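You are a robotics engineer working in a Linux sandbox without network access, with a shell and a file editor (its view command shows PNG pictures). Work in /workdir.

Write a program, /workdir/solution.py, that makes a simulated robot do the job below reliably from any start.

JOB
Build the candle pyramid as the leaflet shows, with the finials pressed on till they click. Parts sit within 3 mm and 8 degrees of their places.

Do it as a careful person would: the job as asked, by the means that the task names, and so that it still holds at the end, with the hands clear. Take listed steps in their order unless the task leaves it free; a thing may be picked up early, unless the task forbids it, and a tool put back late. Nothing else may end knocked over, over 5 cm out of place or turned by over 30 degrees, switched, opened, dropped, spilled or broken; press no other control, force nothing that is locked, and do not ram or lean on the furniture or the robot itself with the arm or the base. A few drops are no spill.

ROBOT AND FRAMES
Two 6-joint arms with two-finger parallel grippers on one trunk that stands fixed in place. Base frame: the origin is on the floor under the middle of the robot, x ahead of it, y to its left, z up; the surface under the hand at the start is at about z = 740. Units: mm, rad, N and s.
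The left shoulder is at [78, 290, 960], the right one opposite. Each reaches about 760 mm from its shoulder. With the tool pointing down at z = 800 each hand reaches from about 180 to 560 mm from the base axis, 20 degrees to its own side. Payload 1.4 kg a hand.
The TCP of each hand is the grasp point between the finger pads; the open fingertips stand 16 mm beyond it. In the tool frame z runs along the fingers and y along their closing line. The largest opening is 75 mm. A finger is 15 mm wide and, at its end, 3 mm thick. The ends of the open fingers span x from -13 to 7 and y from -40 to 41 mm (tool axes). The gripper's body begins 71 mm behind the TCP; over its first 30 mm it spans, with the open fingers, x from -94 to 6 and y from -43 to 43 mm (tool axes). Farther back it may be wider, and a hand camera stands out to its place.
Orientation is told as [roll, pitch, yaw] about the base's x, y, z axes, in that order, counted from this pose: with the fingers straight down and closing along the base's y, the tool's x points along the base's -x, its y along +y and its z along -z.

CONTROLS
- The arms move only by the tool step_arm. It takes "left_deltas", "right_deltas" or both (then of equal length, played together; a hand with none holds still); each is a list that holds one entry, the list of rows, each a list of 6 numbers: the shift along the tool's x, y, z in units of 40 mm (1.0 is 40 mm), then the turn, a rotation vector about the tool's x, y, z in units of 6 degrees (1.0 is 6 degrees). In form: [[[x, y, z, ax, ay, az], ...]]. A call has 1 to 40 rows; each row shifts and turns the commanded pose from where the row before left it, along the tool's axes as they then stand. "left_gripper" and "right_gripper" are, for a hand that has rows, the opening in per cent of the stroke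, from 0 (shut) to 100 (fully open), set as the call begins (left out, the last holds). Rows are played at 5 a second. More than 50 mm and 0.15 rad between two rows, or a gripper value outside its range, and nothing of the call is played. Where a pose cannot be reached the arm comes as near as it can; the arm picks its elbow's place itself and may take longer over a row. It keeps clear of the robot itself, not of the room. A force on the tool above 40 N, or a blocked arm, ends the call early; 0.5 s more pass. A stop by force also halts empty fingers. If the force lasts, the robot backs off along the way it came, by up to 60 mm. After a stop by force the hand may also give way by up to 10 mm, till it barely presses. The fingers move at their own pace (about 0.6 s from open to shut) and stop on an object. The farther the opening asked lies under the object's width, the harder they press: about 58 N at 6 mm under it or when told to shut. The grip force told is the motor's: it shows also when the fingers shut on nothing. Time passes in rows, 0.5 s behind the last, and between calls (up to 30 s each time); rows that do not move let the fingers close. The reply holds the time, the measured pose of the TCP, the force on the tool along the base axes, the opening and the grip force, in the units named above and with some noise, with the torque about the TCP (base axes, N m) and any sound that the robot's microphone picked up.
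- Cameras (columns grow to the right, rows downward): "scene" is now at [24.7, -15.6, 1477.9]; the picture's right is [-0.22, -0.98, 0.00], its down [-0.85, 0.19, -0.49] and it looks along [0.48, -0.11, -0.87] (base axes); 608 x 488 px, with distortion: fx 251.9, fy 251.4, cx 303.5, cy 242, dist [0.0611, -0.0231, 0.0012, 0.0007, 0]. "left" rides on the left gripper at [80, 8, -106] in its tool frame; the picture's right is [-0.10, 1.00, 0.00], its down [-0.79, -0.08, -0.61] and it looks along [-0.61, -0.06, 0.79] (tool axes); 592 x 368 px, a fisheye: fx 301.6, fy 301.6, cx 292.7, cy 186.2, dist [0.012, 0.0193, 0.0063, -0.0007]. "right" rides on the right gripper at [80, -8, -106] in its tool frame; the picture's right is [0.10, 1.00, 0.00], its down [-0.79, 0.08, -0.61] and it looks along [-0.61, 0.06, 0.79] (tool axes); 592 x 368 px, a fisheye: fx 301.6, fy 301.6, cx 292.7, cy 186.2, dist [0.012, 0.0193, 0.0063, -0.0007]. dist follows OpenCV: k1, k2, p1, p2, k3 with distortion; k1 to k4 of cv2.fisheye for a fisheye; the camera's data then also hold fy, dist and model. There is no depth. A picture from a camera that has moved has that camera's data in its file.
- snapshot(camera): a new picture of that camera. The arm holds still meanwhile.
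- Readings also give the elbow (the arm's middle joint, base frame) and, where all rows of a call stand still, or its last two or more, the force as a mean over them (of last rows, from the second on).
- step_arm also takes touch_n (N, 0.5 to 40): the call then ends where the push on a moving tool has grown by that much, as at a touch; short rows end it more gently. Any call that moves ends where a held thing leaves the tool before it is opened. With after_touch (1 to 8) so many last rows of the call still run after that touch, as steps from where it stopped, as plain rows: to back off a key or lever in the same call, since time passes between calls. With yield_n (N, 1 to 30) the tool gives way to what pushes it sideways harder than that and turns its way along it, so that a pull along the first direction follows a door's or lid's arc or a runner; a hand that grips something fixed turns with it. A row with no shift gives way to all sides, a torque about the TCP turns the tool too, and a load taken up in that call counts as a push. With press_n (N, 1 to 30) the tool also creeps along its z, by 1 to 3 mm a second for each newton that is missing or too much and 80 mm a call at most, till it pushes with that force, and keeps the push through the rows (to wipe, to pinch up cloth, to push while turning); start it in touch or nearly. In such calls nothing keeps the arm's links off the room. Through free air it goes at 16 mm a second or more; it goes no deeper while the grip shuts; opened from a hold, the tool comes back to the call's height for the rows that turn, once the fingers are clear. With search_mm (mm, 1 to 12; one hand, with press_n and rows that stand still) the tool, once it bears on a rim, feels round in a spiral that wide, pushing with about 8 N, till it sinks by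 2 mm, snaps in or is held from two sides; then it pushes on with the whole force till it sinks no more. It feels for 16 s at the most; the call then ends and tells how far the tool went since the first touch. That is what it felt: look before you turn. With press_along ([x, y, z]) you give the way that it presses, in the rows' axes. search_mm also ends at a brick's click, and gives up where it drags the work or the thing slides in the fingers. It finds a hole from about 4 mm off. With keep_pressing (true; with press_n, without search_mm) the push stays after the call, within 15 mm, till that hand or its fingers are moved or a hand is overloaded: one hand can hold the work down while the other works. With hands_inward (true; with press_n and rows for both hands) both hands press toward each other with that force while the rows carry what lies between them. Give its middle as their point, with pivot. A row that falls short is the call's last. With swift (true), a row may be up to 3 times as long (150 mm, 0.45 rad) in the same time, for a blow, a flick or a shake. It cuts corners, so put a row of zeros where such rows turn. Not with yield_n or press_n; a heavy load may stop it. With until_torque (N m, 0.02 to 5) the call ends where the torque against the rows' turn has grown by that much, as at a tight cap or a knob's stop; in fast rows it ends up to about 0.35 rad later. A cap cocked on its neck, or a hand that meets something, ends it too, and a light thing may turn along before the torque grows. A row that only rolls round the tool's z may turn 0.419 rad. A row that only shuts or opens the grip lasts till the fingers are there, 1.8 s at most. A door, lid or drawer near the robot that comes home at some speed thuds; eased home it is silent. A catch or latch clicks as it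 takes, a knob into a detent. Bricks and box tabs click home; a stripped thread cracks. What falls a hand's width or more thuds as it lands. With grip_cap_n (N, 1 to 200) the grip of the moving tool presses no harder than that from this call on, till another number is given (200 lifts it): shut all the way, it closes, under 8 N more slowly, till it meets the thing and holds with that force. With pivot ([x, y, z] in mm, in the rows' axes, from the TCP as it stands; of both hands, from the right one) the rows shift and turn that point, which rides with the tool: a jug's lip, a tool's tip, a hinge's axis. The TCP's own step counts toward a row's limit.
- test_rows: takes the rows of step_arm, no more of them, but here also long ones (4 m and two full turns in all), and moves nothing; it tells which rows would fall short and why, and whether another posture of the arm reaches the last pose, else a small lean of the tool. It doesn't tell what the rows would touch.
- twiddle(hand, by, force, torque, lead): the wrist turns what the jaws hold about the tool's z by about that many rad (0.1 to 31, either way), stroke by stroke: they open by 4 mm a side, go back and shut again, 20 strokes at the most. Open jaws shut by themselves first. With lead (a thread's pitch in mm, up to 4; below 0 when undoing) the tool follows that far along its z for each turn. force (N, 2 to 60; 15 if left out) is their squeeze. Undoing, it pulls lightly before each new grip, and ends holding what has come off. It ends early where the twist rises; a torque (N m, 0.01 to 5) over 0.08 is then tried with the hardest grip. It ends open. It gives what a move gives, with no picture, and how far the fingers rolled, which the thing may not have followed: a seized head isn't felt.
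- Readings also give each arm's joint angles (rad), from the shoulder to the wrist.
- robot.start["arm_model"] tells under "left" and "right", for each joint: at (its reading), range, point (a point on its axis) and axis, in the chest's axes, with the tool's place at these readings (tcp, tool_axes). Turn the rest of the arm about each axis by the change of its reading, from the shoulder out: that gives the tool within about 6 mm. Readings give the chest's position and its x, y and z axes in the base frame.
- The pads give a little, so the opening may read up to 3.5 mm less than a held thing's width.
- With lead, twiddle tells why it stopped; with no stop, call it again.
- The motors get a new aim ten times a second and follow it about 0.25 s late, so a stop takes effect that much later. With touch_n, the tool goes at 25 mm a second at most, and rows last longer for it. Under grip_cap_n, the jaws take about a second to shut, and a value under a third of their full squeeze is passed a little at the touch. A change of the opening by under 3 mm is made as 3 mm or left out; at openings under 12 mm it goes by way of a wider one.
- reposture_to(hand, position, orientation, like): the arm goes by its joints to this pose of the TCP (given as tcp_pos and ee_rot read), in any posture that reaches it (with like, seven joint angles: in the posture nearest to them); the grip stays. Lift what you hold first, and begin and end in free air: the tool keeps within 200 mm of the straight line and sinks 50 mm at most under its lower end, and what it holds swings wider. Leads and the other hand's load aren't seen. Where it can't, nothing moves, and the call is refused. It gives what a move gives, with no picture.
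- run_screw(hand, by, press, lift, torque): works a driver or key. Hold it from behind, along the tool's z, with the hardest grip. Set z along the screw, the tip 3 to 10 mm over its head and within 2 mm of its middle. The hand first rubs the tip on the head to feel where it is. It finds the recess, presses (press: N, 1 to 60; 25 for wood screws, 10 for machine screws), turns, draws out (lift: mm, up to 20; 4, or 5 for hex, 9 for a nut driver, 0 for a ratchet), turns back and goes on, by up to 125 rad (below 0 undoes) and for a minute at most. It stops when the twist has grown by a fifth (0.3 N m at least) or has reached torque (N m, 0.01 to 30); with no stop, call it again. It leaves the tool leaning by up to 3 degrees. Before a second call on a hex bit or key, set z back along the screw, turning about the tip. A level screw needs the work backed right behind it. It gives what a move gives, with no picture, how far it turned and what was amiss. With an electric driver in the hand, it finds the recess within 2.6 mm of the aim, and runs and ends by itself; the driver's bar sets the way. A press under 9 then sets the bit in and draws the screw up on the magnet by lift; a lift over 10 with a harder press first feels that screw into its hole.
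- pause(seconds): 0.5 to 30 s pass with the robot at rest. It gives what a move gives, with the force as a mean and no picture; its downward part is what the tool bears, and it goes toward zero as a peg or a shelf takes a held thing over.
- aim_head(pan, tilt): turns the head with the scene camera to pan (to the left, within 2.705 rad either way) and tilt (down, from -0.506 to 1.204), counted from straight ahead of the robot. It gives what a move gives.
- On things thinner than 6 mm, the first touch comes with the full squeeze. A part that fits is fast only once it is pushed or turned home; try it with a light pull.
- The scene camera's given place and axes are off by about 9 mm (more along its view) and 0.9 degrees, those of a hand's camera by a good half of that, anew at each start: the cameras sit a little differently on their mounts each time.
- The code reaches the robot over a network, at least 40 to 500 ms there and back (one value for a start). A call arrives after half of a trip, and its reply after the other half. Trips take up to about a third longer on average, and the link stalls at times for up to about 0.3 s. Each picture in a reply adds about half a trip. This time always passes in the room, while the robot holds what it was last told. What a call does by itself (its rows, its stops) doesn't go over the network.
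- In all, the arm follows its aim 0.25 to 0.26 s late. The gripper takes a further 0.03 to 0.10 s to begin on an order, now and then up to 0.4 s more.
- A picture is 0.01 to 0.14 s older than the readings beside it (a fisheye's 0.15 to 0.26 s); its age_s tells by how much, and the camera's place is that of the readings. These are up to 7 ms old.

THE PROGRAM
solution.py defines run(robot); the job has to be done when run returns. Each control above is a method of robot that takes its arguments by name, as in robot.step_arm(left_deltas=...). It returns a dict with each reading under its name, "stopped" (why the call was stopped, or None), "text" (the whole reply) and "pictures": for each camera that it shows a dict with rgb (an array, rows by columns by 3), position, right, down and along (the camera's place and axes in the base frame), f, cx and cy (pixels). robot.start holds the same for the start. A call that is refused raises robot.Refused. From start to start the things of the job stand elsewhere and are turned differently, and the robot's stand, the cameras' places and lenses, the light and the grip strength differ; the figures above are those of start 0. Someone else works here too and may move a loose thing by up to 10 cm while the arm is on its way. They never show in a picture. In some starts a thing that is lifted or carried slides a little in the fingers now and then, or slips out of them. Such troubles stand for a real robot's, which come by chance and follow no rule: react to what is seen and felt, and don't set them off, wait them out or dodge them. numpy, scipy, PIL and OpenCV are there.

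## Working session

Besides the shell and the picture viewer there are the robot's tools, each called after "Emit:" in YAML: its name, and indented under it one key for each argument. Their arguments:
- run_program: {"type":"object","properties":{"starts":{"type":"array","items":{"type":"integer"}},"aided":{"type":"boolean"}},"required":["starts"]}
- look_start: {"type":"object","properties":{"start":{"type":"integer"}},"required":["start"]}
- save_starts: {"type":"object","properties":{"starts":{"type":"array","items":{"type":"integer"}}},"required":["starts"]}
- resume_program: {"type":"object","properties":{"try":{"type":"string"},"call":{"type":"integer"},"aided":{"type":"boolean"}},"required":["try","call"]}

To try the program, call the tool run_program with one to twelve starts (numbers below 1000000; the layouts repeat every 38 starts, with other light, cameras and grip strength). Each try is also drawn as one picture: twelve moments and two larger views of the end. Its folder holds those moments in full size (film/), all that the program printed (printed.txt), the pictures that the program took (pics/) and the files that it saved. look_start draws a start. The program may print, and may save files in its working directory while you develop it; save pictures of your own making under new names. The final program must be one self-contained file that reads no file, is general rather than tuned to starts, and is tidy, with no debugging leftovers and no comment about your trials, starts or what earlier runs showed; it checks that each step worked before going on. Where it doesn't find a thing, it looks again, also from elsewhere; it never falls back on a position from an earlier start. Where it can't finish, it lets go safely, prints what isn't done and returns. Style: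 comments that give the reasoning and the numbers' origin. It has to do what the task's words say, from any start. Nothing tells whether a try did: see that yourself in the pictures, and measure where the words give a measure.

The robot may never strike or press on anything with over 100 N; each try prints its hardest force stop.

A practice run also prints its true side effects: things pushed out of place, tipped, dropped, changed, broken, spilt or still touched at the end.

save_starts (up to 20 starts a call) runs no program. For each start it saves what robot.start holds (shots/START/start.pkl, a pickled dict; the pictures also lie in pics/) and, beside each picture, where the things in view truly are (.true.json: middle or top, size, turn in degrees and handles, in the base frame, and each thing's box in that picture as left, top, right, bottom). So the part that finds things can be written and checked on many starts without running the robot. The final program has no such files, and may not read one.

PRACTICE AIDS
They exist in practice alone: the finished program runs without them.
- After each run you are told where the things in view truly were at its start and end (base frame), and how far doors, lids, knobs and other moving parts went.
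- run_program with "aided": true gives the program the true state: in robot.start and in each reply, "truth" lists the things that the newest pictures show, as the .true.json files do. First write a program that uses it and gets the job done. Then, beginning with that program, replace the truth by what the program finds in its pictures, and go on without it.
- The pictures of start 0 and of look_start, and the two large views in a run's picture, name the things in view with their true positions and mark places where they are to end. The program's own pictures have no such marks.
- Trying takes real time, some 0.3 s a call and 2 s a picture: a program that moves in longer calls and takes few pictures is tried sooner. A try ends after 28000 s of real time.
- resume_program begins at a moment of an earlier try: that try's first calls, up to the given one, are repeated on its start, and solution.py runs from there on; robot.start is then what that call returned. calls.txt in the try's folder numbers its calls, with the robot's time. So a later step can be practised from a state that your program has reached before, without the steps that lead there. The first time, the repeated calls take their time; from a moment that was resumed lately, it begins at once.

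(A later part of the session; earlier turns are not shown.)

```bash
cd /workdir && cat src/p8*.py src/p9*.py src/dev_job.py src/dev_rec.py exp.py mk.sh
```

```text
# ---------------------------------------------------------------- the job

# The leaflet's steps after the base: the part, what carries it, where on that its foot goes, and the mouths.
STEPS = [(TURNTABLE, BASE, [23.2 * UP], [7.8]),
         (TREE, TURNTABLE, TREE_HOLES - 7.4 * UP, [7.2]),
         (PILLAR, BASE, PILLAR_HOLES - 12 * UP, [12]),
         (CANDLE, BASE, CUPS, [10.5]),
         (CROWN, BASE, [130 * UP], [17]),
         (FINIAL, PILLAR, [131 * UP], [8]),
         (SHAFT, CROWN, [-100 * UP], [125, 20]),
         (WHEEL, SHAFT, [148.6 * UP], [13.4])]
TIGHT = CANDLE, FINIAL
REGRASP = 5.0       # the cost of setting a part down and taking it anew
AWKWARD = 7.0       # a grasp that costs more is worth avoiding
HOPELESS = 25.0     # what it counts to have no grasp at all


def seats_on(things, step):
    shape, carrier, feet, mouths = step
    seats = [Seat(shape, thing, frame(foot), mouths) for thing in things if thing.shape is carrier for foot in feet]
    return sorted(seats, key=lambda seat: -seat.place[0])   # far ones first, while the way to them is free


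def pyramid_on(base, steps):
    """The base with the seats of all parts that these steps put on it."""
    things = [base]
    for step in steps:
        things += seats_on(things, step)
    return things


def is_tippy(thing):
    return thing.shape in (TREE, PILLAR, SHAFT) and not tilt_of(thing.pose)


def carried(things, way):
    return [Thing(thing.shape, way @ thing.pose, FIXED) for thing in things]


class Builder(Handler):
    def build(self):
        if not self.things:  #DEV-
            self.get_to_know()
            checkpoint(self, "survey")  #DEV
        if not self.one(TURNTABLE).parent:  #DEV-
            self.persist(self.set_base)
        for number, step in enumerate(STEPS):
            if not self.open_seats(step): continue  #DEV
            if number:
                self.persist(lambda: self.clear_behind(number))
            while self.open_seats(step):
                self.persist(lambda: self.fill(self.open_seats(step)[0]), step[0])
                checkpoint(self, step[0].name)  #DEV
            if step[0] is TREE:
                self.persist(self.square_turntable)
        self.persist(lambda: self.back_off(False))

    def get_to_know(self):
        """Surveys the bench, and looks again from elsewhere while that fails or a part is missing."""
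        for pan in (0, 0.25, -0.25):
            try:
                self.survey(pan)
                break
            except Trouble as trouble:
                print(f"Trouble: {trouble}.")
        else:
            raise Trouble("the kit cannot be made out")
        for _ in range(2):
            if any(len(self.all(shape)) < count for shape, count in COUNTS.items() if shape is not LEAFLET):
                self.take_stock()

    def persist(self, action, shape=None):
        """Does the action, and after trouble tries anew. Only a part of that shape may stay in a hand for it."""
        for attempt in range(7):
            try:
                if any(arm.held and arm.held.shape is not shape for arm in self.arms):
                    self.deliver(self.places_aside())
                return action()
            except Trouble as trouble:
                print(f"Trouble: {trouble}.")
                note("TROUBLE", trouble); trouble_hook(self)  #DEV
                self.recover(isinstance(trouble, Changed), attempt % 3 == 2)
        raise Trouble("too many tries have failed")

    def recover(self, changed, afresh):
        """Backs off, and takes stock if the bench has changed. To begin afresh, it also empties the hands."""
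        self.mishaps += [arm.pose for arm in self.arms if not arm.is_parked()]
        for attempt in range(4):
            try:
                self.back_off(afresh and attempt < 2)
            except Trouble as trouble:
                print(f"Trouble: {trouble}.")
                note("TROUBLE2", trouble)  #DEV
                changed = True
            if all(arm.is_parked() for arm in self.arms):
                return self.take_stock() if changed or afresh else None
        raise Trouble("an arm cannot get clear")

    def back_off(self, emptied):
        for arm in sorted(self.arms, key=lambda arm: (arm.held is not None, -arm.opening)):
            if arm.held and emptied and self.best_place(self.places_aside())[0] < np.inf:
                self.deliver(self.places_aside())
            self.park(arm)

    def places_aside(self):
        """Where the held part can be put down."""
        stations = [station for arm in self.arms if arm.held for station in self.stations_for(arm.held.shape, self.relief())]
        for station in stations:
            station.rest = REGRASP * is_tippy(station)
        return stations

    def open_seats(self, step):
        self.one(step[1])
        return [seat for seat in seats_on(self.things, step)
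                if not any(part.parent is seat.parent and seat.has(part, 5) for part in self.all(seat.shape))]

    def loose(self, shape):
        return [part for part in self.all(shape) if part.parent is None]

    def pick_cost(self, part, relief):
        return Holds(self.arms, part, relief).costs.min()

    def set_base(self):
        """Slides and turns the base by one of its cups, if need be, so that all seats and all parts can be got at."""
        base = self.one(BASE)
        shifts = [np.zeros(3)] + [length * level(way * DEG) for length in (20, 40, 80) for way in (90, 135, 180, 225, 270)]

        def cost(way, limit):
            there, total = Thing(BASE, way @ base.pose, FIXED), 0.0
            for part in sorted(self.loose(FINIAL) + self.loose(TREE), key=lambda part: -part.middle[0]):
                if total < limit and np.linalg.norm(part.middle - there.middle) < 230:
                    total += np.clip(self.pick_cost(part, self.relief([base, part], [there])) - AWKWARD, 0, 2 * HOPELESS)
            return total + self.hardest_seat(there, limit - total)

        for _ in range(5):  # the cup turns a little in the grip, and a part may have to come out in between
            slid = self.slide([base], [Thing(CUP, frame(cup), FIXED, base) for cup in CUPS], shifts, range(-42, 43, 14), cost)
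            if not (self.clear_behind(0) or slid):
                return

    def shift_rack(self, part):
        """Makes room for a part by sliding the long rack, by less than what would count as out of place."""
        for rack in self.all(LONG_RACK):
            riders = [shaft for shaft in self.loose(SHAFT) if LONG_RACK.distance(moved(inverse(rack.pose), shaft.place[None]))[0] < 1]
            home = self.homes.setdefault(rack, rack.place)
            shifts = [home - rack.place + length * level(way * DEG) for length in (25, 40) for way in range(0, 360, 45)]
            group = [rack, *riders, *self.all(SLEEVE)]
            self.slide(group, [Thing(BAR, frame([0, y, 0], turn_z(90 * DEG)), FIXED, rack) for y in (-30, 0, 30)], shifts, [0],
                       lambda way, limit: self.pick_cost(part, self.relief([part, *group], carried(group, way))))

    def square_turntable(self):
        """Turns the turntable back by one of its trees, since setting them may have spun it."""
        turntable, trees = self.one(TURNTABLE), self.all(TREE)
        for _ in range(3):
            spin = -wrapped(bearing(turntable.local[:3, 0]), 90 * DEG) / DEG
            note("SPIN", spin)  #DEV
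            if abs(spin) < 3 or not self.slide([turntable, *trees], trees, [np.zeros(3)], [spin],
                                               lambda way, limit: HOPELESS * np.allclose(way, np.eye(4))):
                return

    def slide(self, group, handles, shifts, spins, cost):
        """Drags a thing, with what stands in it, by the move that lowers the cost most for the least effort, if one does."""
        thing, others, whole = group[0], self.relief(group), self.relief()
        holds = [Holds(self.arms, handle, whole, picking=False) for handle in handles]
        tools, openings = np.reshape([each.tools for each in holds], (-1, 4, 4)), np.ravel([each.openings for each in holds])
        moves = [(1 + np.linalg.norm(shift) / 70 + (spin / 35) ** 2, shift, spin * DEG) for shift in shifts for spin in spins]
        least, best = cost(np.eye(4), np.inf), None
        for effort, shift, spin in sorted(moves, key=lambda move: move[0]):
            shares = np.linspace(0, 1, 5)
            ways = frame(thing.place + shares[:, None] * shift, turn_z(shares * spin)) @ frame(-thing.place)
            gaps = others.gaps(moved(ways @ thing.pose, thing.shape.skin), below=-1.0)
            if effort + 1.5 > least or gaps.min() < min(gaps[0], 11):
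                continue
            total = effort + cost(ways[-1], least - effort)
            if total < least:
                drags = np.stack([each.costs for each in holds], 1).reshape(2, -1)
                for (arm, each), way in itertools.product(zip(self.arms, drags), ways[2::2]):
                    each[each < np.inf] += pose_costs(arm, way @ tools[each < np.inf], others, openings.max())
                if drags.min() < np.inf:
                    which, grasp = np.unravel_index(drags.argmin(), drags.shape)
                    least, best = total, (ways[-1], self.arms[which], tools[grasp], openings[grasp])
                    note("  base move", thing.shape.name, shift, spin / DEG, total - effort, drags.min())  #DEV
        if best:
            self.drag(group, *best)
        return bool(best)

    def drag(self, group, way, arm, tool, opening):
        thing, slack = group[0], group[0].slack
        self.grasp(arm, thing, tool, opening, opening - PICK_ROOM)
        try:
            arm.glide(way @ arm.pose, 5.0, learn=False)
        finally:
            for each in group:
                if each.parent not in group:
                    each.hang(each.parent, way @ each.pose, each.slack)
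            self.release(arm)
        thing.slack = slack * [4, 4, 1, 1, 1, 3]
        self.see([arm], thing)
        thing.slack = slack
        note("  base now", thing.place, bearing(thing.local[:3, 0]) / DEG)  #DEV

    def foresee(self, base, number, without=(), besides=()):
        """The relief as it will be when the step of that number begins."""
        used = [BASE] + [step[0] for step in STEPS[:number]]
        return self.relief([*without, *(thing for thing in self.things if thing.shape in used)],
                           [*besides, *pyramid_on(base, STEPS[:number])])

    def hardest_seat(self, base, limit):
        """The cost of the seat that is hardest to get at on a base in that place, or any cost over the limit."""
        worst = 0.0
        for number in (3, 5, 1, 2, 6, 7):   # the likeliest to be hard come first
            if worst < min(limit, HOPELESS):
                relief = self.foresee(base, number)
                for seat in seats_on(pyramid_on(base, STEPS[:number]), STEPS[number]):
                    if worst < min(limit, HOPELESS):
                        worst = max(worst, seat.find_holds(self.arms, relief).costs.min())
        return min(worst, HOPELESS)

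    def clear_behind(self, now):
        """Brings parts of later steps out from where the growing pyramid would shut them in; tells whether there were any."""
        base, cleared = self.one(BASE), False
        for number, step in list(enumerate(STEPS))[now + 1:]:
            for part in self.loose(step[0]):
                cost = self.pick_cost(part, self.foresee(base, number + 1, self.all(step[0])))
                if cost > AWKWARD and self.pick_cost(part, self.relief([part])) < cost - REGRASP:
                    seat = seats_on(pyramid_on(base, STEPS[:number]), step)[-1]
                    seat.find_holds(self.arms, self.foresee(base, number))
                    stations = self.stations(seat, self.relief([part], pyramid_on(base, STEPS[:number + 1])))
                    note("CLEAR", part.shape.name, part.middle, cost)  #DEV
                    self.lift(self.fetch(*self.best_pick([part], stations)[1:]))
                    self.deliver(stations)
                    cleared = True
        return cleared

    def fill(self, seat):
        """Brings a part to the seat, by way of places on the bench if no one grasp will do."""
        for _ in range(5):
            relief, places = self.relief(), [seat]
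            stuck = [part for part in self.loose(seat.shape) if seat.has(part, 30)]
            seat.find_holds(self.arms, self.relief(stuck))
            if stuck and seat.shape in TIGHT and np.hypot(*seat.offset(stuck[0])[:2]) < 4 and tilt_of(stuck[0].pose) < 12 * DEG:
                # It has found its way in. Lifting a finial from here could pull its pillar out.
                if self.finish([self.fetch(*self.best_pick(stuck, places)[1:])], seat):
                    return
                continue
            if not any(arm.held for arm in self.arms):
                parts = stuck or self.loose(seat.shape)
                if parts and all(self.pick_cost(part, self.relief([part])) > 2 * AWKWARD for part in parts):
                    self.shift_rack(parts[0])
                    relief = self.relief()
                cost, *pick = self.best_pick(parts, places)
                if cost > seat.holds.costs.min() + REGRASP + 4:
                    places += self.stations(seat, relief)
                    cost, *pick = self.best_pick(parts, places)
                note("FETCH", seat.shape.name, "for", seat.place, "cost", cost)  #DEV
                self.lift(self.fetch(*pick))
            if len(places) == 1 and self.best_place(places)[0] > seat.holds.costs.min() + 3 * REGRASP:
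                places += self.stations(seat, relief)
            if self.deliver(places):
                return
        raise Trouble(f"the {seat.shape.name} does not come to sit")

    def stations(self, seat, relief):
        """Free places on the bench, each with the cost of getting a part from there to the seat."""
        stations = self.stations_for(seat.shape, relief)
        for station in stations:
            station.find_holds(self.arms, relief)
        for _ in range(3):
            onward = np.min([place.holds.least + place.rest for place in [seat] + stations], 0)
            for station in stations:
                station.rest = REGRASP * (1 + 3 * is_tippy(station)) + (station.holds.costs + onward).min()
        return stations

    def stations_for(self, shape, relief):
        turns = turn_z(np.arange(0, 360, 45) * DEG)
        stations = [Seat(shape, None, frame(spot, spin) @ rest) for rest in shape.rests()
                    for spot in self.free_spots(relief, min(shape.reach, np.inf if tilt_of(rest) else shape.radius + 20) + 10)
                    for spin in (turns if tilt_of(rest) else turns[:1])]
        if shape is TREE:
            # A hand that has taken a lying tree meets the bench before the tree is upright. But a
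            # candle cup takes the tree's foot at a slant, and there it can be taken anew.
            stations += [Seat(TREE, self.one(BASE), frame(cup + 10 * UP, spin @ turn_y(20 * DEG)) @ frame(-5 * UP))
                         for cup in CUPS for spin in turns]
        return stations

    def free_spots(self, relief, radius):
        """The roomiest spots within easy reach of the left arm, of the right one and of both."""
        heights = relief.layers[0][tuple(np.moveaxis(GRID[..., :2] - relief.CORNER, -1, 0).astype(int))]
        bench = ndimage.binary_fill_holes(ndimage.binary_closing(self.bare, iterations=3))
        room, headroom = (GRID_STEP * ndimage.distance_transform_edt(free) for free in (bench & (heights == 0), heights < 60))
        stretch = [(np.abs(np.linalg.norm((GRID - arm.calibration.root)[..., :2], axis=2) - 390) - 40).clip(0) for arm in self.arms]
        merits, spots = np.where(room > radius, room.clip(None, radius + 35) + 0.3 * headroom.clip(None, 160), -np.inf), []
        for penalty in [np.maximum(*stretch), *stretch] * 2:
            if merits.max() > -np.inf:
                spots.append(GRID.reshape(-1, 3)[np.argmax(merits - 0.5 * penalty)])
                merits[np.linalg.norm(GRID - spots[-1], axis=2) < 80] = -np.inf
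        return spots

    def best_pick(self, parts, places):
        """The cheapest way to take one of the parts to one of the places."""
        picks = [(np.inf, None, None, None)]
        onward = np.min([place.holds.least + place.rest for place in places] or [np.inf], 0)
        for part in parts:
            holds = Holds(self.arms, part, self.relief([part]))
            costs = holds.costs + onward + self.unease(holds.tools)
            picks.append((costs.min(), part, holds, np.unravel_index(costs.argmin(), costs.shape)))
        return min(picks, key=lambda pick: pick[0])

    def fetch(self, part, holds, choice):
        if part is None:
            raise Trouble("no part for this step can be got at")
        arm = self.arms[choice[0]]
        note("  pick", part.middle, "tilt %.0f" % (tilt_of(part.pose) / DEG), arm.name, holds.costs[choice], holds.tools[choice[1:]][:3, 2])  #DEV
        self.grasp(arm, part, holds.tools[choice[1:]], holds.openings[choice[1:]], GRASPS[part.shape].widths[choice[1]])
        self.take(arm, part, GRASPS[part.shape].crossings[choice[1]])
        return arm

    def best_place(self, places):
        """The cheapest of the places for the part as it sits in the hand, with the spin to give it there."""
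        arm, relief, choices = self.arms[self.arms[0].held is None], self.relief(), [(np.inf, None, None, None)]
        for place in places:
            spins = SPINS[::9] if GRASPS[place.shape].keyed else SPINS
            tools = place.pose @ spins @ inverse(arm.held.local)
            costs = np.minimum(*(pose_costs(arm, tools, relief, arm.opening + 2 + RELEASE_ROOM, place.lift, reserve)
                                 + 4 * (1 - reserve) for reserve in (0, 1)))
            costs += place.rest + self.unease(tools) + 25 * tools[:, 2, 1] ** 2
            choices.append((costs.min(), arm, place, spins[costs.argmin()]))
        return min(choices, key=lambda choice: choice[0])

    def deliver(self, places):
        """Puts the held part down in the best of the places; tells whether it now sits in the pyramid."""
        cost, arm, seat, spin = self.best_place(places)
        if np.isinf(cost):
            raise Trouble("there is no place for the part as it is held")
        note("  deliver", "SEAT" if seat.mouths else "station", seat.middle, cost - seat.rest, (seat.pose @ spin @ inverse(arm.held.local))[:3, 2])  #DEV
        seat = Seat(seat.shape, seat.parent, seat.local @ spin, seat.mouths)
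        return self.finish(self.place(arm, seat), seat)

    def finish(self, arms, seat):
        """Presses the held part home if it is a tight one, lets go of it and looks whether it sits."""
        arm, part = arms[0], arms[0].held
        home = bool(seat.mouths) and (part.shape not in TIGHT or self.press(arm, seat))
        part.hang(None, seat.pose, sigmas(1, 2.5, 1.5, 1) if seat.mouths else sigmas(2.5, 2, 10, 1) if seat.parent else STANDING)
        self.release(arm)
        if seat.parent:
            self.see(arms, part, self.landmarks(seat))
            note("RESULT", part.middle - seat.middle, tilt_of(part.pose) / DEG)  #DEV
            if home and seat.has(part, 5 if part.clicked else 2.5):
                part.hang(seat.parent, part.pose, SEATED)
                part.foot = seat.local[:3, 3]
                part.reseat()
        self.park(self.other(arm))
        return part.parent is not None


def run(robot):
    builder = Builder(robot)
    try:
        builder.build()
        print("The pyramid is built.")
    except (Trouble, robot.Refused) as trouble:
        print(f"Giving up: {trouble}.")
        for _ in range(3):
            with contextlib.suppress(Trouble, robot.Refused):
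                builder.back_off(True)
        for shape, *_ in STEPS:
            missing = COUNTS[shape] - sum(part.foot is not None for part in builder.all(shape))
            if missing:
                print(f"Not done: {missing} x {shape.name}.")
import io, os
LOG=open('log.txt','w'); CLOCK=[None]; SEEN=[0]
def note(*a): print('%4d'%(CLOCK[0].n if CLOCK[0] else 0),*['%.2f'%x if isinstance(x,(float,np.floating)) else x for x in a],file=LOG,flush=True)
def sounds(t): return [l[:90] for l in dict.fromkeys(t.split("\n")) if any(w in l.lower() for w in('sound','click','thud','slid','slip','heard'))]
def seen(b,views,fits,subjects):
    SEEN[0]+=1; ims=[]
    for v in views:
        F=[f for (w,t),f in fits.items() if w is v]; c=v.project(subjects[-1].place*.6+subjects[-1].middle*.4); R=110 if subjects[-1].shape.radius<30 else 170
        im=cv2.resize((np.clip((v.rgb/255.)**.75*1.15,0,1)*255).astype(np.uint8),None,fx=3,fy=3,interpolation=cv2.INTER_CUBIC)
        for f in F:
            W=getattr(f,'weights',None)
            if W is None or len(W)!=len(f.pixels): W=np.zeros(len(f.pixels))
            for p,w in zip(f.pixels,W): cv2.circle(im,tuple(int(x) for x in((p+.5)*3-.5)*16),22,(0,255,255) if w>.4 else (255,0,255),-1,cv2.LINE_AA,4)
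        c=np.clip(c,R,v.size-R).astype(int); im=im[3*(c[1]-R):3*(c[1]+R),3*(c[0]-R):3*(c[0]+R)][::-1,::-1,::-1]
        ims.append(cv2.resize(im,(600,600),interpolation=cv2.INTER_AREA))
    cv2.imwrite('look%03d.jpg'%SEEN[0],np.hstack(ims))
    note('  look',SEEN[0],' | '.join(' '.join('%s%d'%(t.shape.name[:2],f.quality*100) for (w,t),f in fits.items() if w is v) for v in views),
         'arm',twist_of(inverse(views[0].parent.pose_at(views[0].parent.angles))@views[0].parent.local)[:3].round(1))
class Pick(pickle.Pickler):
    def persistent_id(s,o):
        if isinstance(o,Recorder): return ('robot',)
        if isinstance(o,Shape): return ('shape',ALL_SHAPES.index(o))
        if isinstance(o,type) and globals().get(o.__name__) is o and o.__module__==Shape.__module__: return ('class',o.__name__)
class Unpick(pickle.Unpickler):
    def persistent_load(s,p): return CLOCK[0] if p[0]=='robot' else ALL_SHAPES[p[1]] if p[0]=='shape' else globals()[p[1]]
ALL_SHAPES=[BASE,TURNTABLE,CROWN,WHEEL,PILLAR,CANDLE,TREE,FINIAL,SHAFT,WIDE_RACK,LONG_RACK,LEAFLET,SLEEVE,*FINGERS,PALM,WRIST,CUP,BAR]
def checkpoint(b,label=''):
    v,b.views=b.views,[]
    with open('state%d.pkl'%CLOCK[0].n,'wb') as f: Pick(f).dump(b)
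    b.views=v; note('CHECKPOINT',label,'t=%.0f'%CLOCK[0].time,'cpu=%.0f'%time.process_time(),'mem=%d'%(__import__('resource').getrusage(0).ru_maxrss/1024))
def begin(robot,cls):
    CLOCK[0]=r=Recorder(robot)
    if robot.start['time_s']>1:
        f=open('/workdir/tmp/resume.txt').read().strip(); r.n=int(f.split('state')[-1][:-4]); b=Unpick(open(f,'rb')).load(); b.__class__=cls
        return b
    return cls(r)
import pickle, time, sys, traceback
np.set_printoptions(precision=2, suppress=True, linewidth=200)
class Recorder:
    def __init__(s, robot):
        s.robot, s.start, s.Refused, s.f, s.n, s.time = robot, robot.start, robot.Refused, open('rec.pkl', 'wb'), 0, 0
        s.truth = robot.start.get('truth'); s.keep('start', {}, robot.start)
    def keep(s, name, k, r):
        for p in r.get('pictures', {}).values(): p['number'] = s.n
        s.time = r.get('time_s', s.time); s.truth = r.get('truth') or s.truth
        r = dict(r); r['pictures'] = {c: {a: b for a, b in p.items() if a != 'rgb'} for c, p in r.get('pictures', {}).items()}
        pickle.dump((name, k, r), s.f); s.f.flush()
    def __getattr__(s, name):
        if name.startswith('__'): raise AttributeError(name)
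        def call(**k):
            r = getattr(s.robot, name)(**k); s.n += 1; s.keep(name, k, r); return r
        return call
TROUBLES=[0]
def trouble_hook(b):
    TROUBLES[0]+=1
    if os.path.exists('/workdir/tmp/stop_on_trouble') or TROUBLES[0]>7 or CLOCK[0].time>3300: traceback.print_exc(file=LOG); raise RuntimeError('stop')
def run(robot):
    b=begin(robot,Builder)
    try: b.build(); note('DONE')
    except Exception: traceback.print_exc(file=LOG,chain=False); LOG.flush()
cat src/p[1-8]*.py src/dev_rec.py src/dev_job.py exp.py > solution.py; python -c "import ast;ast.parse(open('solution.py').read())"
```

```bash
cd /workdir && cat src/p6*.py
```

```text
# ---------------------------------------------------------------- room to move

def hand_points(opening):
    """Points on a hand's surface in its tool frame, closest together at the fingertips."""
    return np.vstack([FINGER_POINTS * [1, side, 1] + [0, side * opening / 2, 0] for side in (-1, 1)] + [BODY_POINTS])


FINGER_POINTS = np.vstack([solid.skin(spacing) for solid, spacing in zip(FINGERS[1].solids, (4, 8, 13, 13))])
BODY_POINTS = np.vstack([solid.skin(15.0) for solid in PALM.solids + WRIST.solids])
BALL = unit(np.array([corner for corner in itertools.product((-1, 0, 1), repeat=3) if any(corner)]))


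def link_points(arm, angles):
    """Points on the forearm, the wrist and the motor that stands out from it, as balls of 42 mm along them."""
    angles = angles + arm.calibration.zeros
    elbow, wrist, sideways = np.moveaxis(skeleton(angles), -2, 0)
    motor = sideways - 55 * (turn_z(angles[..., 0]) @ turn_y(slopes(angles)[..., 2]))[..., 0]
    centres = np.stack([wrist + (elbow - wrist) * share for share in np.linspace(0, 1, 6)] + [sideways, motor], -2)
    return (centres[..., None, :] + 42 * BALL).reshape(*angles.shape[:-1], 8 * len(BALL), 3) + arm.calibration.root


class Relief:
    """The heights of all that stands on the bench, on a grid of 1 mm, widened by a range of margins.

    Hands come and go from straight above, so the room under an overhang is of no use to them.
    """
    CORNER, CELLS = np.array([0, -700]), (1000, 1460)
    MARGINS = np.array([0, 1, 2, 3, 4, 6, 8, 11, 15, 20, 26])

    def __init__(self, things, clutter):
        first = ((self.CORNER - GRID[0, 0, :2]) / GRID_STEP)
        cells = [np.clip(np.round(first[k] + np.arange(self.CELLS[k]) / GRID_STEP), 0, GRID.shape[k] - 1) for k in (0, 1)]
        heights = np.int16(clutter[np.ix_(*(index.astype(int) for index in cells))])
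        heights[:PLATE_FRONT - 6] = PLATE_TOP - TABLE
        for thing in things + [Thing(PEDESTAL, frame([60, y, TABLE]), FIXED) for y in (-300, 300)]:
            for points in thing.shape.skins:
                self.raise_under(heights, moved(thing.pose, points) - [*self.CORNER, TABLE])
        layers = [heights]
        for step in np.diff(self.MARGINS):
            disc = np.hypot(*np.mgrid[-step:step + 1, -step:step + 1]) < step + 0.2 + 0.3 * (len(layers) % 2)
            layers.append(cv2.dilate(layers[-1], np.uint8(disc)))
        self.layers = np.stack(layers)

    @staticmethod
    def raise_under(heights, points):
        low = np.maximum(points[:, :2].min(0) - 1, 0).astype(int)
        window = heights[low[0]:max(int(points[:, 0].max()) + 2, 0), low[1]:max(int(points[:, 1].max()) + 2, 0)]
        solid, corners = np.zeros_like(window), np.int32(np.round(points[:, :2] - low))[:, ::-1]
        for height in np.unique(np.round(points[:, 2])) if window.size else ():
            cv2.fillConvexPoly(solid, cv2.convexHull(corners[points[:, 2] >= height - 1]), float(height))
        np.maximum(window, solid, out=window)

    def gaps(self, points, sideways=0.0, below=0.0):
        """For each list of points, the least level distance to anything, less the allowances."""
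        x, y = (np.clip(points[..., k] + (0.5 - self.CORNER[k]), 0, self.CELLS[k] - 1).astype(np.int32) for k in (0, 1))
        height = points[..., 2] - TABLE - below
        near = height < self.layers[-1][x, y]
        gaps = np.full(near.shape, 40.0, np.float32)
        gaps[near] = np.r_[-1, self.MARGINS][(height[near] >= self.layers[:, x[near], y[near]]).sum(0)]
        return (gaps - sideways).min(-1)

    def hand_gaps(self, poses, points):
        # The farther from the TCP, the less exactly the hand's shape and place are known.
        allowance = np.clip(np.linalg.norm(points, axis=1) / 20 - 1.5, 0, 5)
        return self.gaps(moved(np.float32(poses), np.float32(points)), allowance, 1.2 + allowance)


def arm_points(arm, angles):
    """Points all over an arm, with what it holds, at one or many sets of joint angles."""
    points = hand_points(arm.opening)[::2]
    if arm.held:
        points = np.r_[points, moved(arm.held.local, arm.held.shape.skin[::len(arm.held.shape.skin) // 250 + 1])]
    return np.concatenate([moved(arm.pose_at(angles), points), link_points(arm, angles)], -2)


def ascent(arm, angles, relief, steps=30):
    """Joint angles that lift the tool in steps of 10 mm.

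    It goes straight up at first and while the elbow is well bent. After that it draws back as
    well, or the shoulder alone lifts it, whichever has more room.
    """
    path = [angles]
    for step in range(steps):
        here = path[-1]
        shifts = 10 * UP - np.array([[0], [4], [8]]) * level(here[0])
        ways = np.r_[arm.angles_at(shifted(arm.pose_at(here), shifts)), [here - [0, 0.02, 0, 0, 0, 0]]]
        straightening = (min(here[2], KINK + 0.65) - ways[:, 2]).clip(0) * (step > 2)
        costs = np.array([0, 0.3, 0.6, 1]) + 30 * straightening + 100 * (leeway(ways) < min(leeway(here), 0.04) - 1e-6)
        if costs.argmin() > 0:
            costs += 10 / relief.gaps(arm_points(arm, ways)).clip(0.5, 20)
        path.append(ways[costs.argmin()])


def over_the_top(arm, goal, relief):
    """The way up from where the arm is and the way down to the goal, high enough to cross between."""
    def clear(angles):
        return relief.gaps(arm_points(arm, angles), below=25.0) >= 20

    ways = [ascent(arm, arm.angles, relief), ascent(arm, goal, relief)]
    heights, ends = [arm.pose_at(way)[:, 2, 3] for way in ways], [np.argmax(clear(way)) for way in ways]
    while max(ends) < len(ways[0]):
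        up, down = ways[0][:ends[0] + 1], ways[1][ends[1]::-1]
        across = between(up[-1], down[0], strides(up[-1], down[0], 20, 0.1))
        if clear(across).all():
            return up, across, down
        ends[int(heights[1][ends[1]] < heights[0][ends[0]])] += 1
    raise Trouble(f"the {arm.name} arm has no free way")


def distance_between(arm, path, other, drop=0.0):
    """How near the arm comes along the path to the other one, also if that is lowered by the drop."""
    points = arm_points(other, other.angles_at(shifted(other.pose, np.unique([0, -drop / 2, -drop])[:, None] * UP)))
    return cKDTree(np.vstack(points)).query(arm_points(arm, path)[..., ::2, :], distance_upper_bound=100)[0].min()


# ---------------------------------------------------------------- grasps

SPINS = frame(rotation=turn_z(np.arange(0, 360, 10) * DEG))
PICK_ROOM, RELEASE_ROOM = 11.0, 7.0     # how much wider than the part the fingers open
HOVER = 40.0


class Grasps:
    """The ways to hold a part across its axis, as tool poses in the part's frame.

    Each site gives the height over the foot where the pads end, and the part's width there.
    The fingers are at one of the leans (degrees) from the axis, which they cross at one of the
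    depths beyond the TCP. A keyed part has holes to line up, so its spin in the hand matters.
    """
    PAD = np.array([(6.8, 0, 16), (-4.2, 0, 16), (6.8, 0, 4), (-15, 0, 4)])

    def __init__(self, shape, sites, depths, leans, keyed=False, by_ends=False):
        rows = []
        for (rank, (height, width)), depth, lean in itertools.product(enumerate(sites), depths, leans):
            pose = frame(rotation=attitude(0, lean * DEG)) @ frame(-depth * UP)
            crossing = (height - moved(pose, self.PAD)[:, 2].min()) * UP
            if shape.distance(moved(shifted(pose, crossing), hand_points(width + 3))).min() > 0.3:
                # A small forward lean gives the hand's camera its best view, and a deep grip holds best.
                rows.append((shifted(pose, crossing), crossing, width, min(((lean - 20) / 60) ** 2, 2) + (depth / 12) ** 4 + 3 * rank))
        for side, depth, lean in itertools.product((-90, 90), (11.5, 13), range(30, 151, 30)) if by_ends else ():
            # Between foot and tip, to get a lying part out from where its sides cannot be reached.
            pose = frame(shape.middle, turn_z((lean + 90) * DEG) @ turn_y(-90 * DEG) @ turn_z(side * DEG)) @ frame([-1.3, 0, -depth])
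            rows.append((pose, shape.middle, shape.height, 5 + (depth / 12) ** 4))
        self.poses, self.crossings, self.widths, self.costs = map(np.array, zip(*rows))
        self.keyed = keyed


STEEP, ANY_LEAN = range(-20, 70, 5), range(-120, 121, 10)
GRASPS = {
    CUP: Grasps(CUP, [(2.5, 20.5)], [9], STEEP),
    BAR: Grasps(BAR, [(8, 45)], [9], STEEP),
    TURNTABLE: Grasps(TURNTABLE, [(11, 18)], [7], STEEP, keyed=True),
    CROWN: Grasps(CROWN, [(11.5, 32)], [7], STEEP, keyed=True),
    WHEEL: Grasps(WHEEL, [(28.5, 18)], [7], STEEP),
    TREE: Grasps(TREE, [(12, 21), (24, 18), (35, 13)], [6, 10, 12], [*range(-150, -20, 15), *STEEP, *range(70, 151, 10)]),
    PILLAR: Grasps(PILLAR, [(104, 18), (46, 18)], [4, 11], ANY_LEAN),
    CANDLE: Grasps(CANDLE, [(40, 14)], [4, 12], ANY_LEAN),
    FINIAL: Grasps(FINIAL, [(2.5, 18)], [7, 11, 13], range(-145, 146, 10), by_ends=True),
    SHAFT: Grasps(SHAFT, [(130, 16)], [5, 11.5], ANY_LEAN),
}


def body_gaps(arm, angles, points):
    """How far a hand stays from the robot's body as the readings have it, since the robot refuses to go nearer."""
    points = np.r_[points, 18 * BALL + 10 * UP]     # it keeps the fingertips farther off than the rest
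    x, y, z = np.moveaxis(moved(shifted(tool_pose(angles), [60, 300 * arm.side, 960]), points), -1, 0)
    plate = np.maximum(x - PLATE_FRONT, z - PLATE_TOP - 15)
    pedestal = np.maximum(np.hypot(x - 60, np.abs(y) - 300) - PEDESTAL.radius, z - TABLE - PEDESTAL.height)
    return np.minimum(plate, pedestal).min(-1)


def pose_costs(arm, poses, relief, opening, lift=HOVER, reserve=1):
    """How awkward each tool pose is to come down to; infinite where it is out of reach or has no room.

    A plan keeps a reserve of both, since a part never sits in the fingers quite as planned.
    """
    angles = arm.angles_at(np.array([poses, shifted(poses, lift * UP)]))
    # A nearly straight elbow has little reach left for corrections, and makes them coarse.
    spare, angles = leeway(angles - [0, 0, 0.08, 0, 0, 0]).min(0), angles[0]
    left, gaps, points = np.flatnonzero(spare > 0.02 + 0.04 * reserve), np.zeros(len(poses)), hand_points(opening)
    for some in (points[ConvexHull(points).vertices], points[::6], points):
        for batch in np.array_split(left, len(left) * len(some) // 200000 + 1):
            gaps[batch] = relief.hand_gaps(shifted(poses[batch], 2.5 * (1 - reserve) * UP), some)
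            if (poses[batch, 0, 3] < 380).any():    # aims lead by 5 to 10 mm
                gaps[batch] = np.minimum(gaps[batch], (body_gaps(arm, angles[batch], some) - 4) / 3.5)
        left = left[gaps[left] >= reserve]
    costs = np.full(len(poses), np.inf)
    costs[left] = (8 / gaps[left].clip(0.5, 15) + 0.15 / spare[left].clip(None, 0.5) + 0.25 * (angles[left, 4:] ** 2).sum(1)
                   + 1 / (angles[left, 2] - KINK).clip(0.35, 1.2) ** 2 - 0.7)
    costs[left[relief.gaps(link_points(arm, angles[left]), 8, 8) < 0]] = np.inf
    return costs


class Holds:
    """All grasps of a part at one pose, with their costs.

    The axes of the costs are: arm, grasp, choices that are free again at the next pose, and
    the spin in the hand that a keyed part keeps. A lying part may be taken a little askew,
    since the closing fingers turn it straight.
    """

    def __init__(self, arms, thing, relief, room=PICK_ROOM, lift=HOVER, picking=True):
        grasps, pose = GRASPS[thing.shape], thing.pose
        choices = [(0, room)] + [(0, 6)] * picking + [(k * 15, room + abs(k) * 6) for k in (-1, 1, -2, 2) if picking and tilt_of(pose) > 1]
        skews, rooms = np.array(choices).T[..., None]
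        spins = SPINS[::18] if thing.shape is BAR else SPINS[np.abs((pose @ SPINS)[:, 2, 1]) < 0.4]
        crossings = moved(pose, grasps.crossings)[:, None, None]
        tools = frame(crossings, turn_z(skews * DEG)) @ shifted(pose @ spins @ grasps.poses[:, None, None], -crossings)
        widths = grasps.widths[:, None, None]
        openings = np.broadcast_to(widths + rooms, tools.shape[:3])
        own = grasps.costs[:, None, None] / 2 + (skews * widths / 270) ** 2 + 3 * (rooms < room) + 25 * tools[..., 2, 1] ** 2
        costs = np.array([own] * len(arms))
        for (arm, each), opening in itertools.product(zip(arms, costs), np.unique(openings)):
            each[openings == opening] += pose_costs(arm, tools[openings == opening], relief, opening, lift)
        axes = (len(tools), -1, len(SPINS) // 4) if grasps.keyed else (len(tools), -1, 1)
        self.tools, self.openings = tools.reshape(*axes, 4, 4), openings.reshape(axes)
        self.costs = costs.reshape(len(arms), *axes)
        self.least = self.costs.min(2, keepdims=True)


def viewpoints(arm, target):
    """Joint angles that show the target in the part of the hand's picture that the fingers leave free."""
    heading, dip, distance, aside, below = np.array(list(itertools.product(
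        np.arange(0, 360, 15) * DEG, np.array([12, 25, 40, 55, 70]) * DEG, (185, 225, 280, 350, 430),
        np.array([-25, 0, 25]) * DEG, np.array([16, 25]) * DEG))).T
    sight = attitude(heading, np.pi / 2 - dip)
    rotation = sight @ turn_x(aside) @ turn_y(below)
    angles = arm.angles_at(frame(target - sight[:, :, 2] * distance[:, None] - rotation @ arm.mount[:3, 3], rotation))
    return angles[leeway(angles) > 0.08]
```

```bash
cd /workdir && cat src/p5*.py
```

```text
# ---------------------------------------------------------------- survey

# Looks for either hand: x, y to its own side, z, then in degrees the heading toward the middle,
# the lean and a sideways tilt. They cover the bench, turn every joint both ways, and stay
# 80 mm over the tallest part, more than an arm is off before it is calibrated.
SURVEY = [(230, 330, 990, 0, -7, 0), (430, 330, 1010, -10, 8, 0), (520, 230, 1000, 60, 30, -15),
          (420, 230, 1000, 95, 6, 0), (400, 60, 1000, 85, 12, -10), (420, 60, 1010, 10, 10, 10),
          (235, 70, 990, 0, -7, 0), (380, 110, 1000, -65, 5, 15), (330, 220, 980, 40, 35, 0)]
LARGE = BASE, CROWN, WHEEL, TURNTABLE, LONG_RACK, WIDE_RACK
# Where in their racks the feet of the long parts may stand.
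RACKED = [(CANDLE, WIDE_RACK, [(x, y, 4) for x in (-27, 27) for y in (-72, -24, 24, 72)]),
          (PILLAR, WIDE_RACK, [(x, y, 13) for x in (-27, 27) for y in (-72, -24, 24, 72)]),
          (SHAFT, LONG_RACK, [(0, y, 4) for y in (-94.5, 94.5)])]
COUNTS = {**dict.fromkeys(LARGE, 1), CANDLE: 4, PILLAR: 4, SHAFT: 1, TREE: 4, FINIAL: 4, LEAFLET: 1}
LEVELS = 0, 22, 9, 31, 139  # where a part may come to lie: bench, base or rack, a loose disc, turntable, crown
STANDING = sigmas(1.5, 0.2, 0.2, 2)


def double(thing, slack):
    """A stand-in for the thing, for fits that are not to move it."""
    other = Thing(thing.shape, thing.pose, slack)
    other.members = thing, *thing.members
    return other


class Shot:
    """A hand's picture with the readings beside it and the fits of the things that it shows."""

    def __init__(self, arm, picture):
        self.arm, self.motors, self.sense, self.fits = arm, arm.motors, arm.sense, {}
        self.view = View(picture, arm.mount, FIXED, arm)

    def place_view(self, slack):
        calibration = self.arm.calibration
        self.view.hang(None, calibration.pose(self.motors - calibration.play * self.sense) @ self.arm.mount, slack)


def find_mount(arm, shots):
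    """Finds how the camera sits on the hand, from the fingers in its pictures."""
    camera = Node(arm.mount, sigmas(4, 4, 0.6, 0.6), arm)
    for shot in shots:
        shot.view.hang(camera, camera.pose, FIXED)
    for _ in range(2):
        fits = measure([(shot.view, finger) for shot in shots[::-2] for finger in arm.fingers], arm.hand)
        camera.slack = sigmas(1, 1, 0.3, 0.3)
    if np.median([fit.quality for fit in fits]) < GOOD:
        raise Trouble(f"the {arm.name} camera does not show its fingers")
    arm.mount = camera.local
    for shot in shots:
        shot.view.screen_with(arm.hand)
        shot.place_view(FIXED)


def calibrate(shots):
    """Finds the arms' errors and the things' places on the bench that best explain all fits."""
    rows = [(shot, thing, fit) for shot in shots for thing, fit in shot.fits.items()]
    arms = list(dict.fromkeys(shot.arm for shot, _, _ in rows))
    things = list(dict.fromkeys(thing for _, thing, _ in rows))
    of_arm = np.array([arms.index(shot.arm) for shot, _, _ in rows])
    of_thing = [things.index(thing) for _, thing, _ in rows]
    motors, sense = np.array([(shot.motors, shot.sense) for shot, _, _ in rows]).swapaxes(0, 1)
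    unseen = inverse(np.array([shot.arm.mount @ fit.pose for shot, _, fit in rows]))
    strengths, axes = np.linalg.eigh([fit.information for _, _, fit in rows])
    weights = axes * np.sqrt(strengths.clip(0))[:, None]
    before, size = np.array([thing.pose for thing in things]), len(Calibration.SIZES)

    def unpacked(numbers):
        steps = numbers[size * len(arms):].reshape(-1, 3) * [20, 20, 0.3]
        return ([Calibration(arm.side, numbers[size * k:size * (k + 1)]) for k, arm in enumerate(arms)],
                frame(before[:, :3, 3] + steps * [1, 1, 0], turn_z(steps[:, 2]) @ before[:, :3, :3]))

    def misfits(numbers, trust):
        calibrations, poses = unpacked(numbers)
        tools = np.array([each.pose(motors - each.play * sense) for each in calibrations])[of_arm, range(len(rows))]
        errors = np.einsum("ni,nij->nj", twist_of(unseen @ inverse(tools) @ poses[of_thing]), weights)
        return np.r_[(errors * trust).ravel(), numbers]

    numbers, trust = np.concatenate([arm.calibration.numbers for arm in arms] + [np.zeros(3 * len(things))]), 0.1
    for _ in range(3):
        numbers = least_squares(misfits, numbers, args=(trust,), max_nfev=3, x_scale=10.0).x
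        errors = misfits(numbers, 1.0)[:6 * len(rows)].reshape(-1, 6)
        # An arm repeats itself less well than a fit does, and a fit that is far off is a wrong one.
        trust = 0.4 / np.sqrt(1 + (errors ** 2).sum(1, keepdims=True) / 12 ** 2)
    calibrations, poses = unpacked(numbers)
    for arm, calibration in zip(arms, calibrations):
        arm.calibration = calibration
        arm.drop_trim()
    for thing, pose in zip(things, poses):
        thing.hang(None, pose, STANDING)


def map_bench(evidence):
    """Over the grid: where the bench is bare, and heights for whatever else stands about."""
    green, grey = (evidence.slices(colour, 0).sum(0) for colour in ("bench", "grey"))
    seen = green[..., 1]
    bare = green[..., 0] > 0.6 * seen + 0.1
    unknown = ndimage.binary_opening((seen > 1.5) & (green[..., 0] + grey[..., 0] < 0.25 * seen), np.ones((3, 3)))
    unknown[:np.argmax(bare.sum(1) > 80) + 3] = False   # the floor before the bench
    beside = ~ndimage.binary_dilation(bare.sum(0) > 10, iterations=30)  # the next table's kit has tall rods
    return bare, np.maximum(55 * unknown, 180 * beside)


class Bench:
    """What is known of the bench: the arms, the things on it and the pictures taken of it."""

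    def __init__(self, robot):
        self.robot, self.arms = robot, [Arm(robot, "left"), Arm(robot, "right")]
        self.things, self.views = [], []
        self.bare = self.clutter = np.zeros(GRID.shape[:2])
        self.homes = {}         # where a thing stood before it was slid aside
        self.mirages = []       # where a closer look did not show a part
        self.mishaps = []       # the poses of the hands when there was trouble
        self.random = np.random.default_rng(0)

    def all(self, shape):
        return [thing for thing in self.things if thing.shape is shape]

    def one(self, shape):
        if not self.all(shape):
            raise Changed(f"the {shape.name} is not to be seen")
        return self.all(shape)[0]

    def whole(self, thing):
        """The thing with the parts that sit on it. Trees and wheel may turn, so they do not count for the base."""
        parts = tuple(part for part in self.things if part.foot is not None and thing in part.parent.chain()
                      and part.shape is not WHEEL and (part.shape is not TREE or part.parent is thing))
        for part in parts:
            part.reseat()
        return joined(thing, parts) if parts else thing

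    def large(self):
        return [self.whole(thing) for thing in self.things if thing.shape in LARGE and not thing.parent]

    def picture(self, camera):
        return self.robot.snapshot(camera=camera)["pictures"][camera]

    def head_view(self):
        picture = self.picture("scene")
        axes = Rotation.from_matrix(np.transpose([picture["right"], picture["down"], picture["along"]]))
        view = View(picture, frame(picture["position"], axes.as_matrix()), sigmas(12, 8, 0.8, 1.2))
        return self.anchored(view)

    def anchored(self, view):
        """The view, with its pose corrected by the large things that it shows."""
        measure([(view, double(thing, STANDING)) for thing in self.large()], self.things)
        view.slack = sigmas(1, 1 if self.things else 6, 0.1, 0.1)
        return view

    def survey(self, pan):
        """Calibrates both arms on the large things, then finds all the others. With a pan, all looks are varied."""
        self.things, shots = [], []
        for arm in self.arms:
            arm.calibration = Calibration(arm.side, np.zeros(len(Calibration.SIZES)))
            arm.sweep(arm.parked, 75)
        self.robot.aim_head(pan=pan, tilt=1.05)
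        overview = self.head_view()
        for shape in LARGE:
            self.find(shape, [overview], shape.rests())
        base = self.one(BASE)
        for arm in self.arms:
            own = self.tour(arm, pan != 0)
            find_mount(arm, own)
            own.sort(key=lambda shot: -visible(shot.view, base, []))
            for shot in own:
                known = sum(len(other.fits) > 1 for other in own)
                self.sight(shot, sigmas(16, 10, 3, 2.5) / (1 + known), sigmas(4, 0.1, 0.1, 8) / (1 + known))
                if len(shot.fits) > 1 and known < 4:
                    calibrate(shots + own)
            if sum(len(shot.fits) > 0 for shot in own) < 6:
                raise Trouble(f"the {arm.name} camera shows too little to calibrate its arm")
            shots += own
            calibrate(shots)
        for shot in shots:
            self.sight(shot, sigmas(2, 2, 0.3, 0.3), STANDING)
        calibrate(shots)
        for shot in shots:
            shot.place_view(sigmas(0.7, 0.7, 0.1, 0.1))
        # What the hands do not see clearly as well was a false find of the head's coarse picture.
        self.things = [thing for thing in self.things
                       if sum(shot.fits[thing].quality > 0.6 for shot in shots if thing in shot.fits) > 1]
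        self.views = [self.head_view()] + [shot.view for shot in shots]
        self.find_missing()

    def find_missing(self):
        for shape in LARGE:
            self.find(shape, self.views, shape.rests())
        # The leaflet has the wall's colour, so only its edges tell where behind the base it stands.
        behind = [(0, frame(base.place + [x, y, 0])) for base in self.all(BASE) for x in (160, 210) for y in range(-120, 121, 60)]
        self.find(LEAFLET, self.views[:1], [], behind)
        for shape, rack, feet in RACKED:
            # A part that was brushed may be left leaning in its hole.
            for leans in ([np.zeros(3)], 13 * DEG * level(np.arange(0, 360, 90) * DEG)):
                holes = [(0, frame(foot, turn(lean))) for thing in self.all(rack)
                         for foot in moved(thing.pose, np.array(feet)) for lean in leans]
                self.find(shape, self.views, [], holes)
        for shaft, rack in itertools.product(self.all(SHAFT), self.all(LONG_RACK)):
            if not self.all(SLEEVE):
                self.things.append(Thing(SLEEVE, inverse(rack.pose) @ frame([*shaft.place[:2], TABLE]), FIXED, rack))
        for height, shape in itertools.product(LEVELS, (TREE, FINIAL, CANDLE, PILLAR, SHAFT)):
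            self.find(shape, self.views, shape.rests(height))
        self.bare, self.clutter = map_bench(Evidence(self.views, self.things))

    def take_stock(self):
        """Looks over the bench again, from new places, forgets what is gone and looks for what is missing."""
        self.views = [self.head_view()]
        for arm in self.arms:
            for shot in self.tour(arm, True) if arm.held is None else ():
                shot.view.screen_with(arm.hand)
                shot.place_view(sigmas(2, 2, 0.3, 0.3))
                self.views.append(self.anchored(shot.view))
        for thing in [thing for thing in self.things if not thing.parent and thing.shape is not LEAFLET]:
            whole = self.whole(thing)
            group = [other for other in self.things if thing in other.chain()]
            self.things = [other for other in self.things if other not in group]
            quality, pose = self.try_place(whole.shape, thing.pose, 0.4)
            if quality < GOOD and whole.members:
                # What is built on the base goes along with it.
                places = Evidence(self.views, self.things).likely_poses(whole.shape, [frame(rotation=pose[:3, :3])])
                quality, pose = max([(quality, pose)] + [self.try_place(whole.shape, place, 1.0) for _, place in places[:3]],
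                                    key=lambda trial: trial[0])
            if quality > 0.7 * GOOD or whole.members:
                thing.hang(None, pose, STANDING)
                self.things += group
            else: note("  gone", thing.shape.name, thing.middle, quality)  #DEV
        self.find_missing()

    def try_place(self, shape, pose, doubt):
        views = self.best_views(Thing(shape, pose, FIXED), self.views)
        return self.try_pose(shape, pose, views, doubt) if views else (GOOD, pose)

    def tour(self, arm, varied):
        shots, rise = [], max([0] + [thing.top - TABLE - 170 for thing in self.things
                                     if thing.shape is not LEAFLET and thing.parent not in self.arms])
        for x, y, z, *degrees in SURVEY + varied * self.random.uniform(-1, 1, (len(SURVEY), 6)) * [20, 30, 0, 15, 3, 0]:
            heading, lean, tilt = np.array(degrees) * DEG * [-arm.side, 1, arm.side]
            angles = arm.angles_at(frame([x, y * arm.side, z + rise], attitude(heading, lean) @ turn_x(tilt)))
            if leeway(angles) > 0.04 or not varied:
                arm.sweep(angles, 75)
                shots.append(Shot(arm, self.picture(arm.name)))
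        arm.sweep(arm.parked)
        return shots

    def sight(self, shot, view_slack, thing_slack):
        """Fits the things in one of the survey's pictures. Their places are left to the calibration."""
        shot.place_view(view_slack)
        shown = [thing for thing in self.things if visible(shot.view, thing, []) > 0.45]
        fits = measure([(shot.view, double(thing, thing_slack)) for thing in shown], shown)
        shot.fits = {thing: fit for thing, fit in zip(shown, fits) if fit.quality > GOOD}

    def find(self, shape, views, rests, places=None):
        """Looks for the things of that shape that are not known yet: in those resting poses, or at those places."""
        found, count = [], COUNTS[shape] - len(self.all(shape))
        if count > 0 and places is None:
            taller = [thing for thing in self.things if thing.top > TABLE + moved(rests[0], shape.middle)[2]]
            places = Evidence(views, taller).likely_poses(shape, rests)[:count + 3]
        for score, pose in places if count > 0 else ():
            thing = Thing(shape, pose, FIXED)
            best = self.best_views(thing, views)
            if best:
                pose = max((self.try_pose(shape, guess, best[:2], 1.0) for guess in guesses(shape, pose, rests)),
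                           key=lambda trial: trial[0])[1]
                score -= 0.2 * sum(np.linalg.norm(thing.middle - mirage) < 15 for mirage in self.mirages)
                found.append((*self.try_pose(shape, pose, best, 0.4), score))
        if found: note("  find", shape.name, *["%.2f/%.2f@%s" % (q, s, moved(p, shape.middle).round().astype(int).tolist()) for q, p, s in sorted(found, key=lambda t: -t[0] - t[2])[:count + 1]])  #DEV
        for quality, pose, score in sorted(found, key=lambda trial: -trial[0] - trial[2]):
            thing = Thing(shape, pose, STANDING)
            # Slim outlines fit other things' edges by chance with up to 0.48.
            if quality > (0.5 if shape.lying else GOOD) and len(self.all(shape)) < COUNTS[shape] and not self.overlaps(thing):
                self.things.append(thing)

    def overlaps(self, thing):
        points = moved(thing.pose, (thing.shape.skin[::10] + thing.shape.middle) / 2)
        return any(np.linalg.norm(thing.middle - other.middle) < 14 * (other.shape is thing.shape)
                   or (other.shape.distance(moved(inverse(other.pose), points)) < 0).mean() > 0.3 for other in self.things)

    def best_views(self, thing, views):
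        merits = [visible(view, thing, self.things) ** 2 / np.linalg.norm(view.place - thing.middle) for view in views]
        return [views[k] for k in np.argsort(merits)[:-6:-1] if merits[k] > 0.2 * max(merits)]

    def try_pose(self, shape, pose, views, doubt):
        """Fits the shape near the pose in the views; gives the mean quality and the fitted pose."""
        leaning = 0.2 < tilt_of(pose) < 1.4     # that leaves more freedom, so it has to fit better
        propped = leaning or tilt_of(pose) > 1 and not shape.is_small
        slack = sigmas(max(5, shape.reach / 10), 3 if propped else 0.3, 8 if propped else 0.5, 15 if shape.reach < 110 else 6)
        thing, before = Thing(shape, pose, doubt * slack), [view.local for view in views]
        fits = measure([(view, thing) for view in views], self.things)
        for view, local in zip(views, before):
            view.local = local
        return np.mean([fit.quality for fit in fits]) - 0.06 * leaning, thing.pose


def guesses(shape, pose, rests):
    """The poses to try at a place that the colours point to, since they say little about the turn."""
    middle = moved(pose, shape.middle) * [1, 1, 0] + UP * TABLE
    if not rests:
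        return [pose]
    if shape.is_small:
        rests = rests + [shape.resting(60 * DEG, rests[0][2, 3])] * (shape is TREE)     # it may have toppled against a rack
        return [frame(middle, turn_z(spin * DEG)) @ rest for rest in rests for spin in range(0, 360 if tilt_of(rest) else 1, 45)]
    spins = [0, 180] if tilt_of(pose) else np.arange(3) * 120 / shape.repeats if shape.repeats > 2 else [0]
    return [frame(middle, turn_z(spin * DEG)) @ shifted(pose, -middle) for spin in spins]
```

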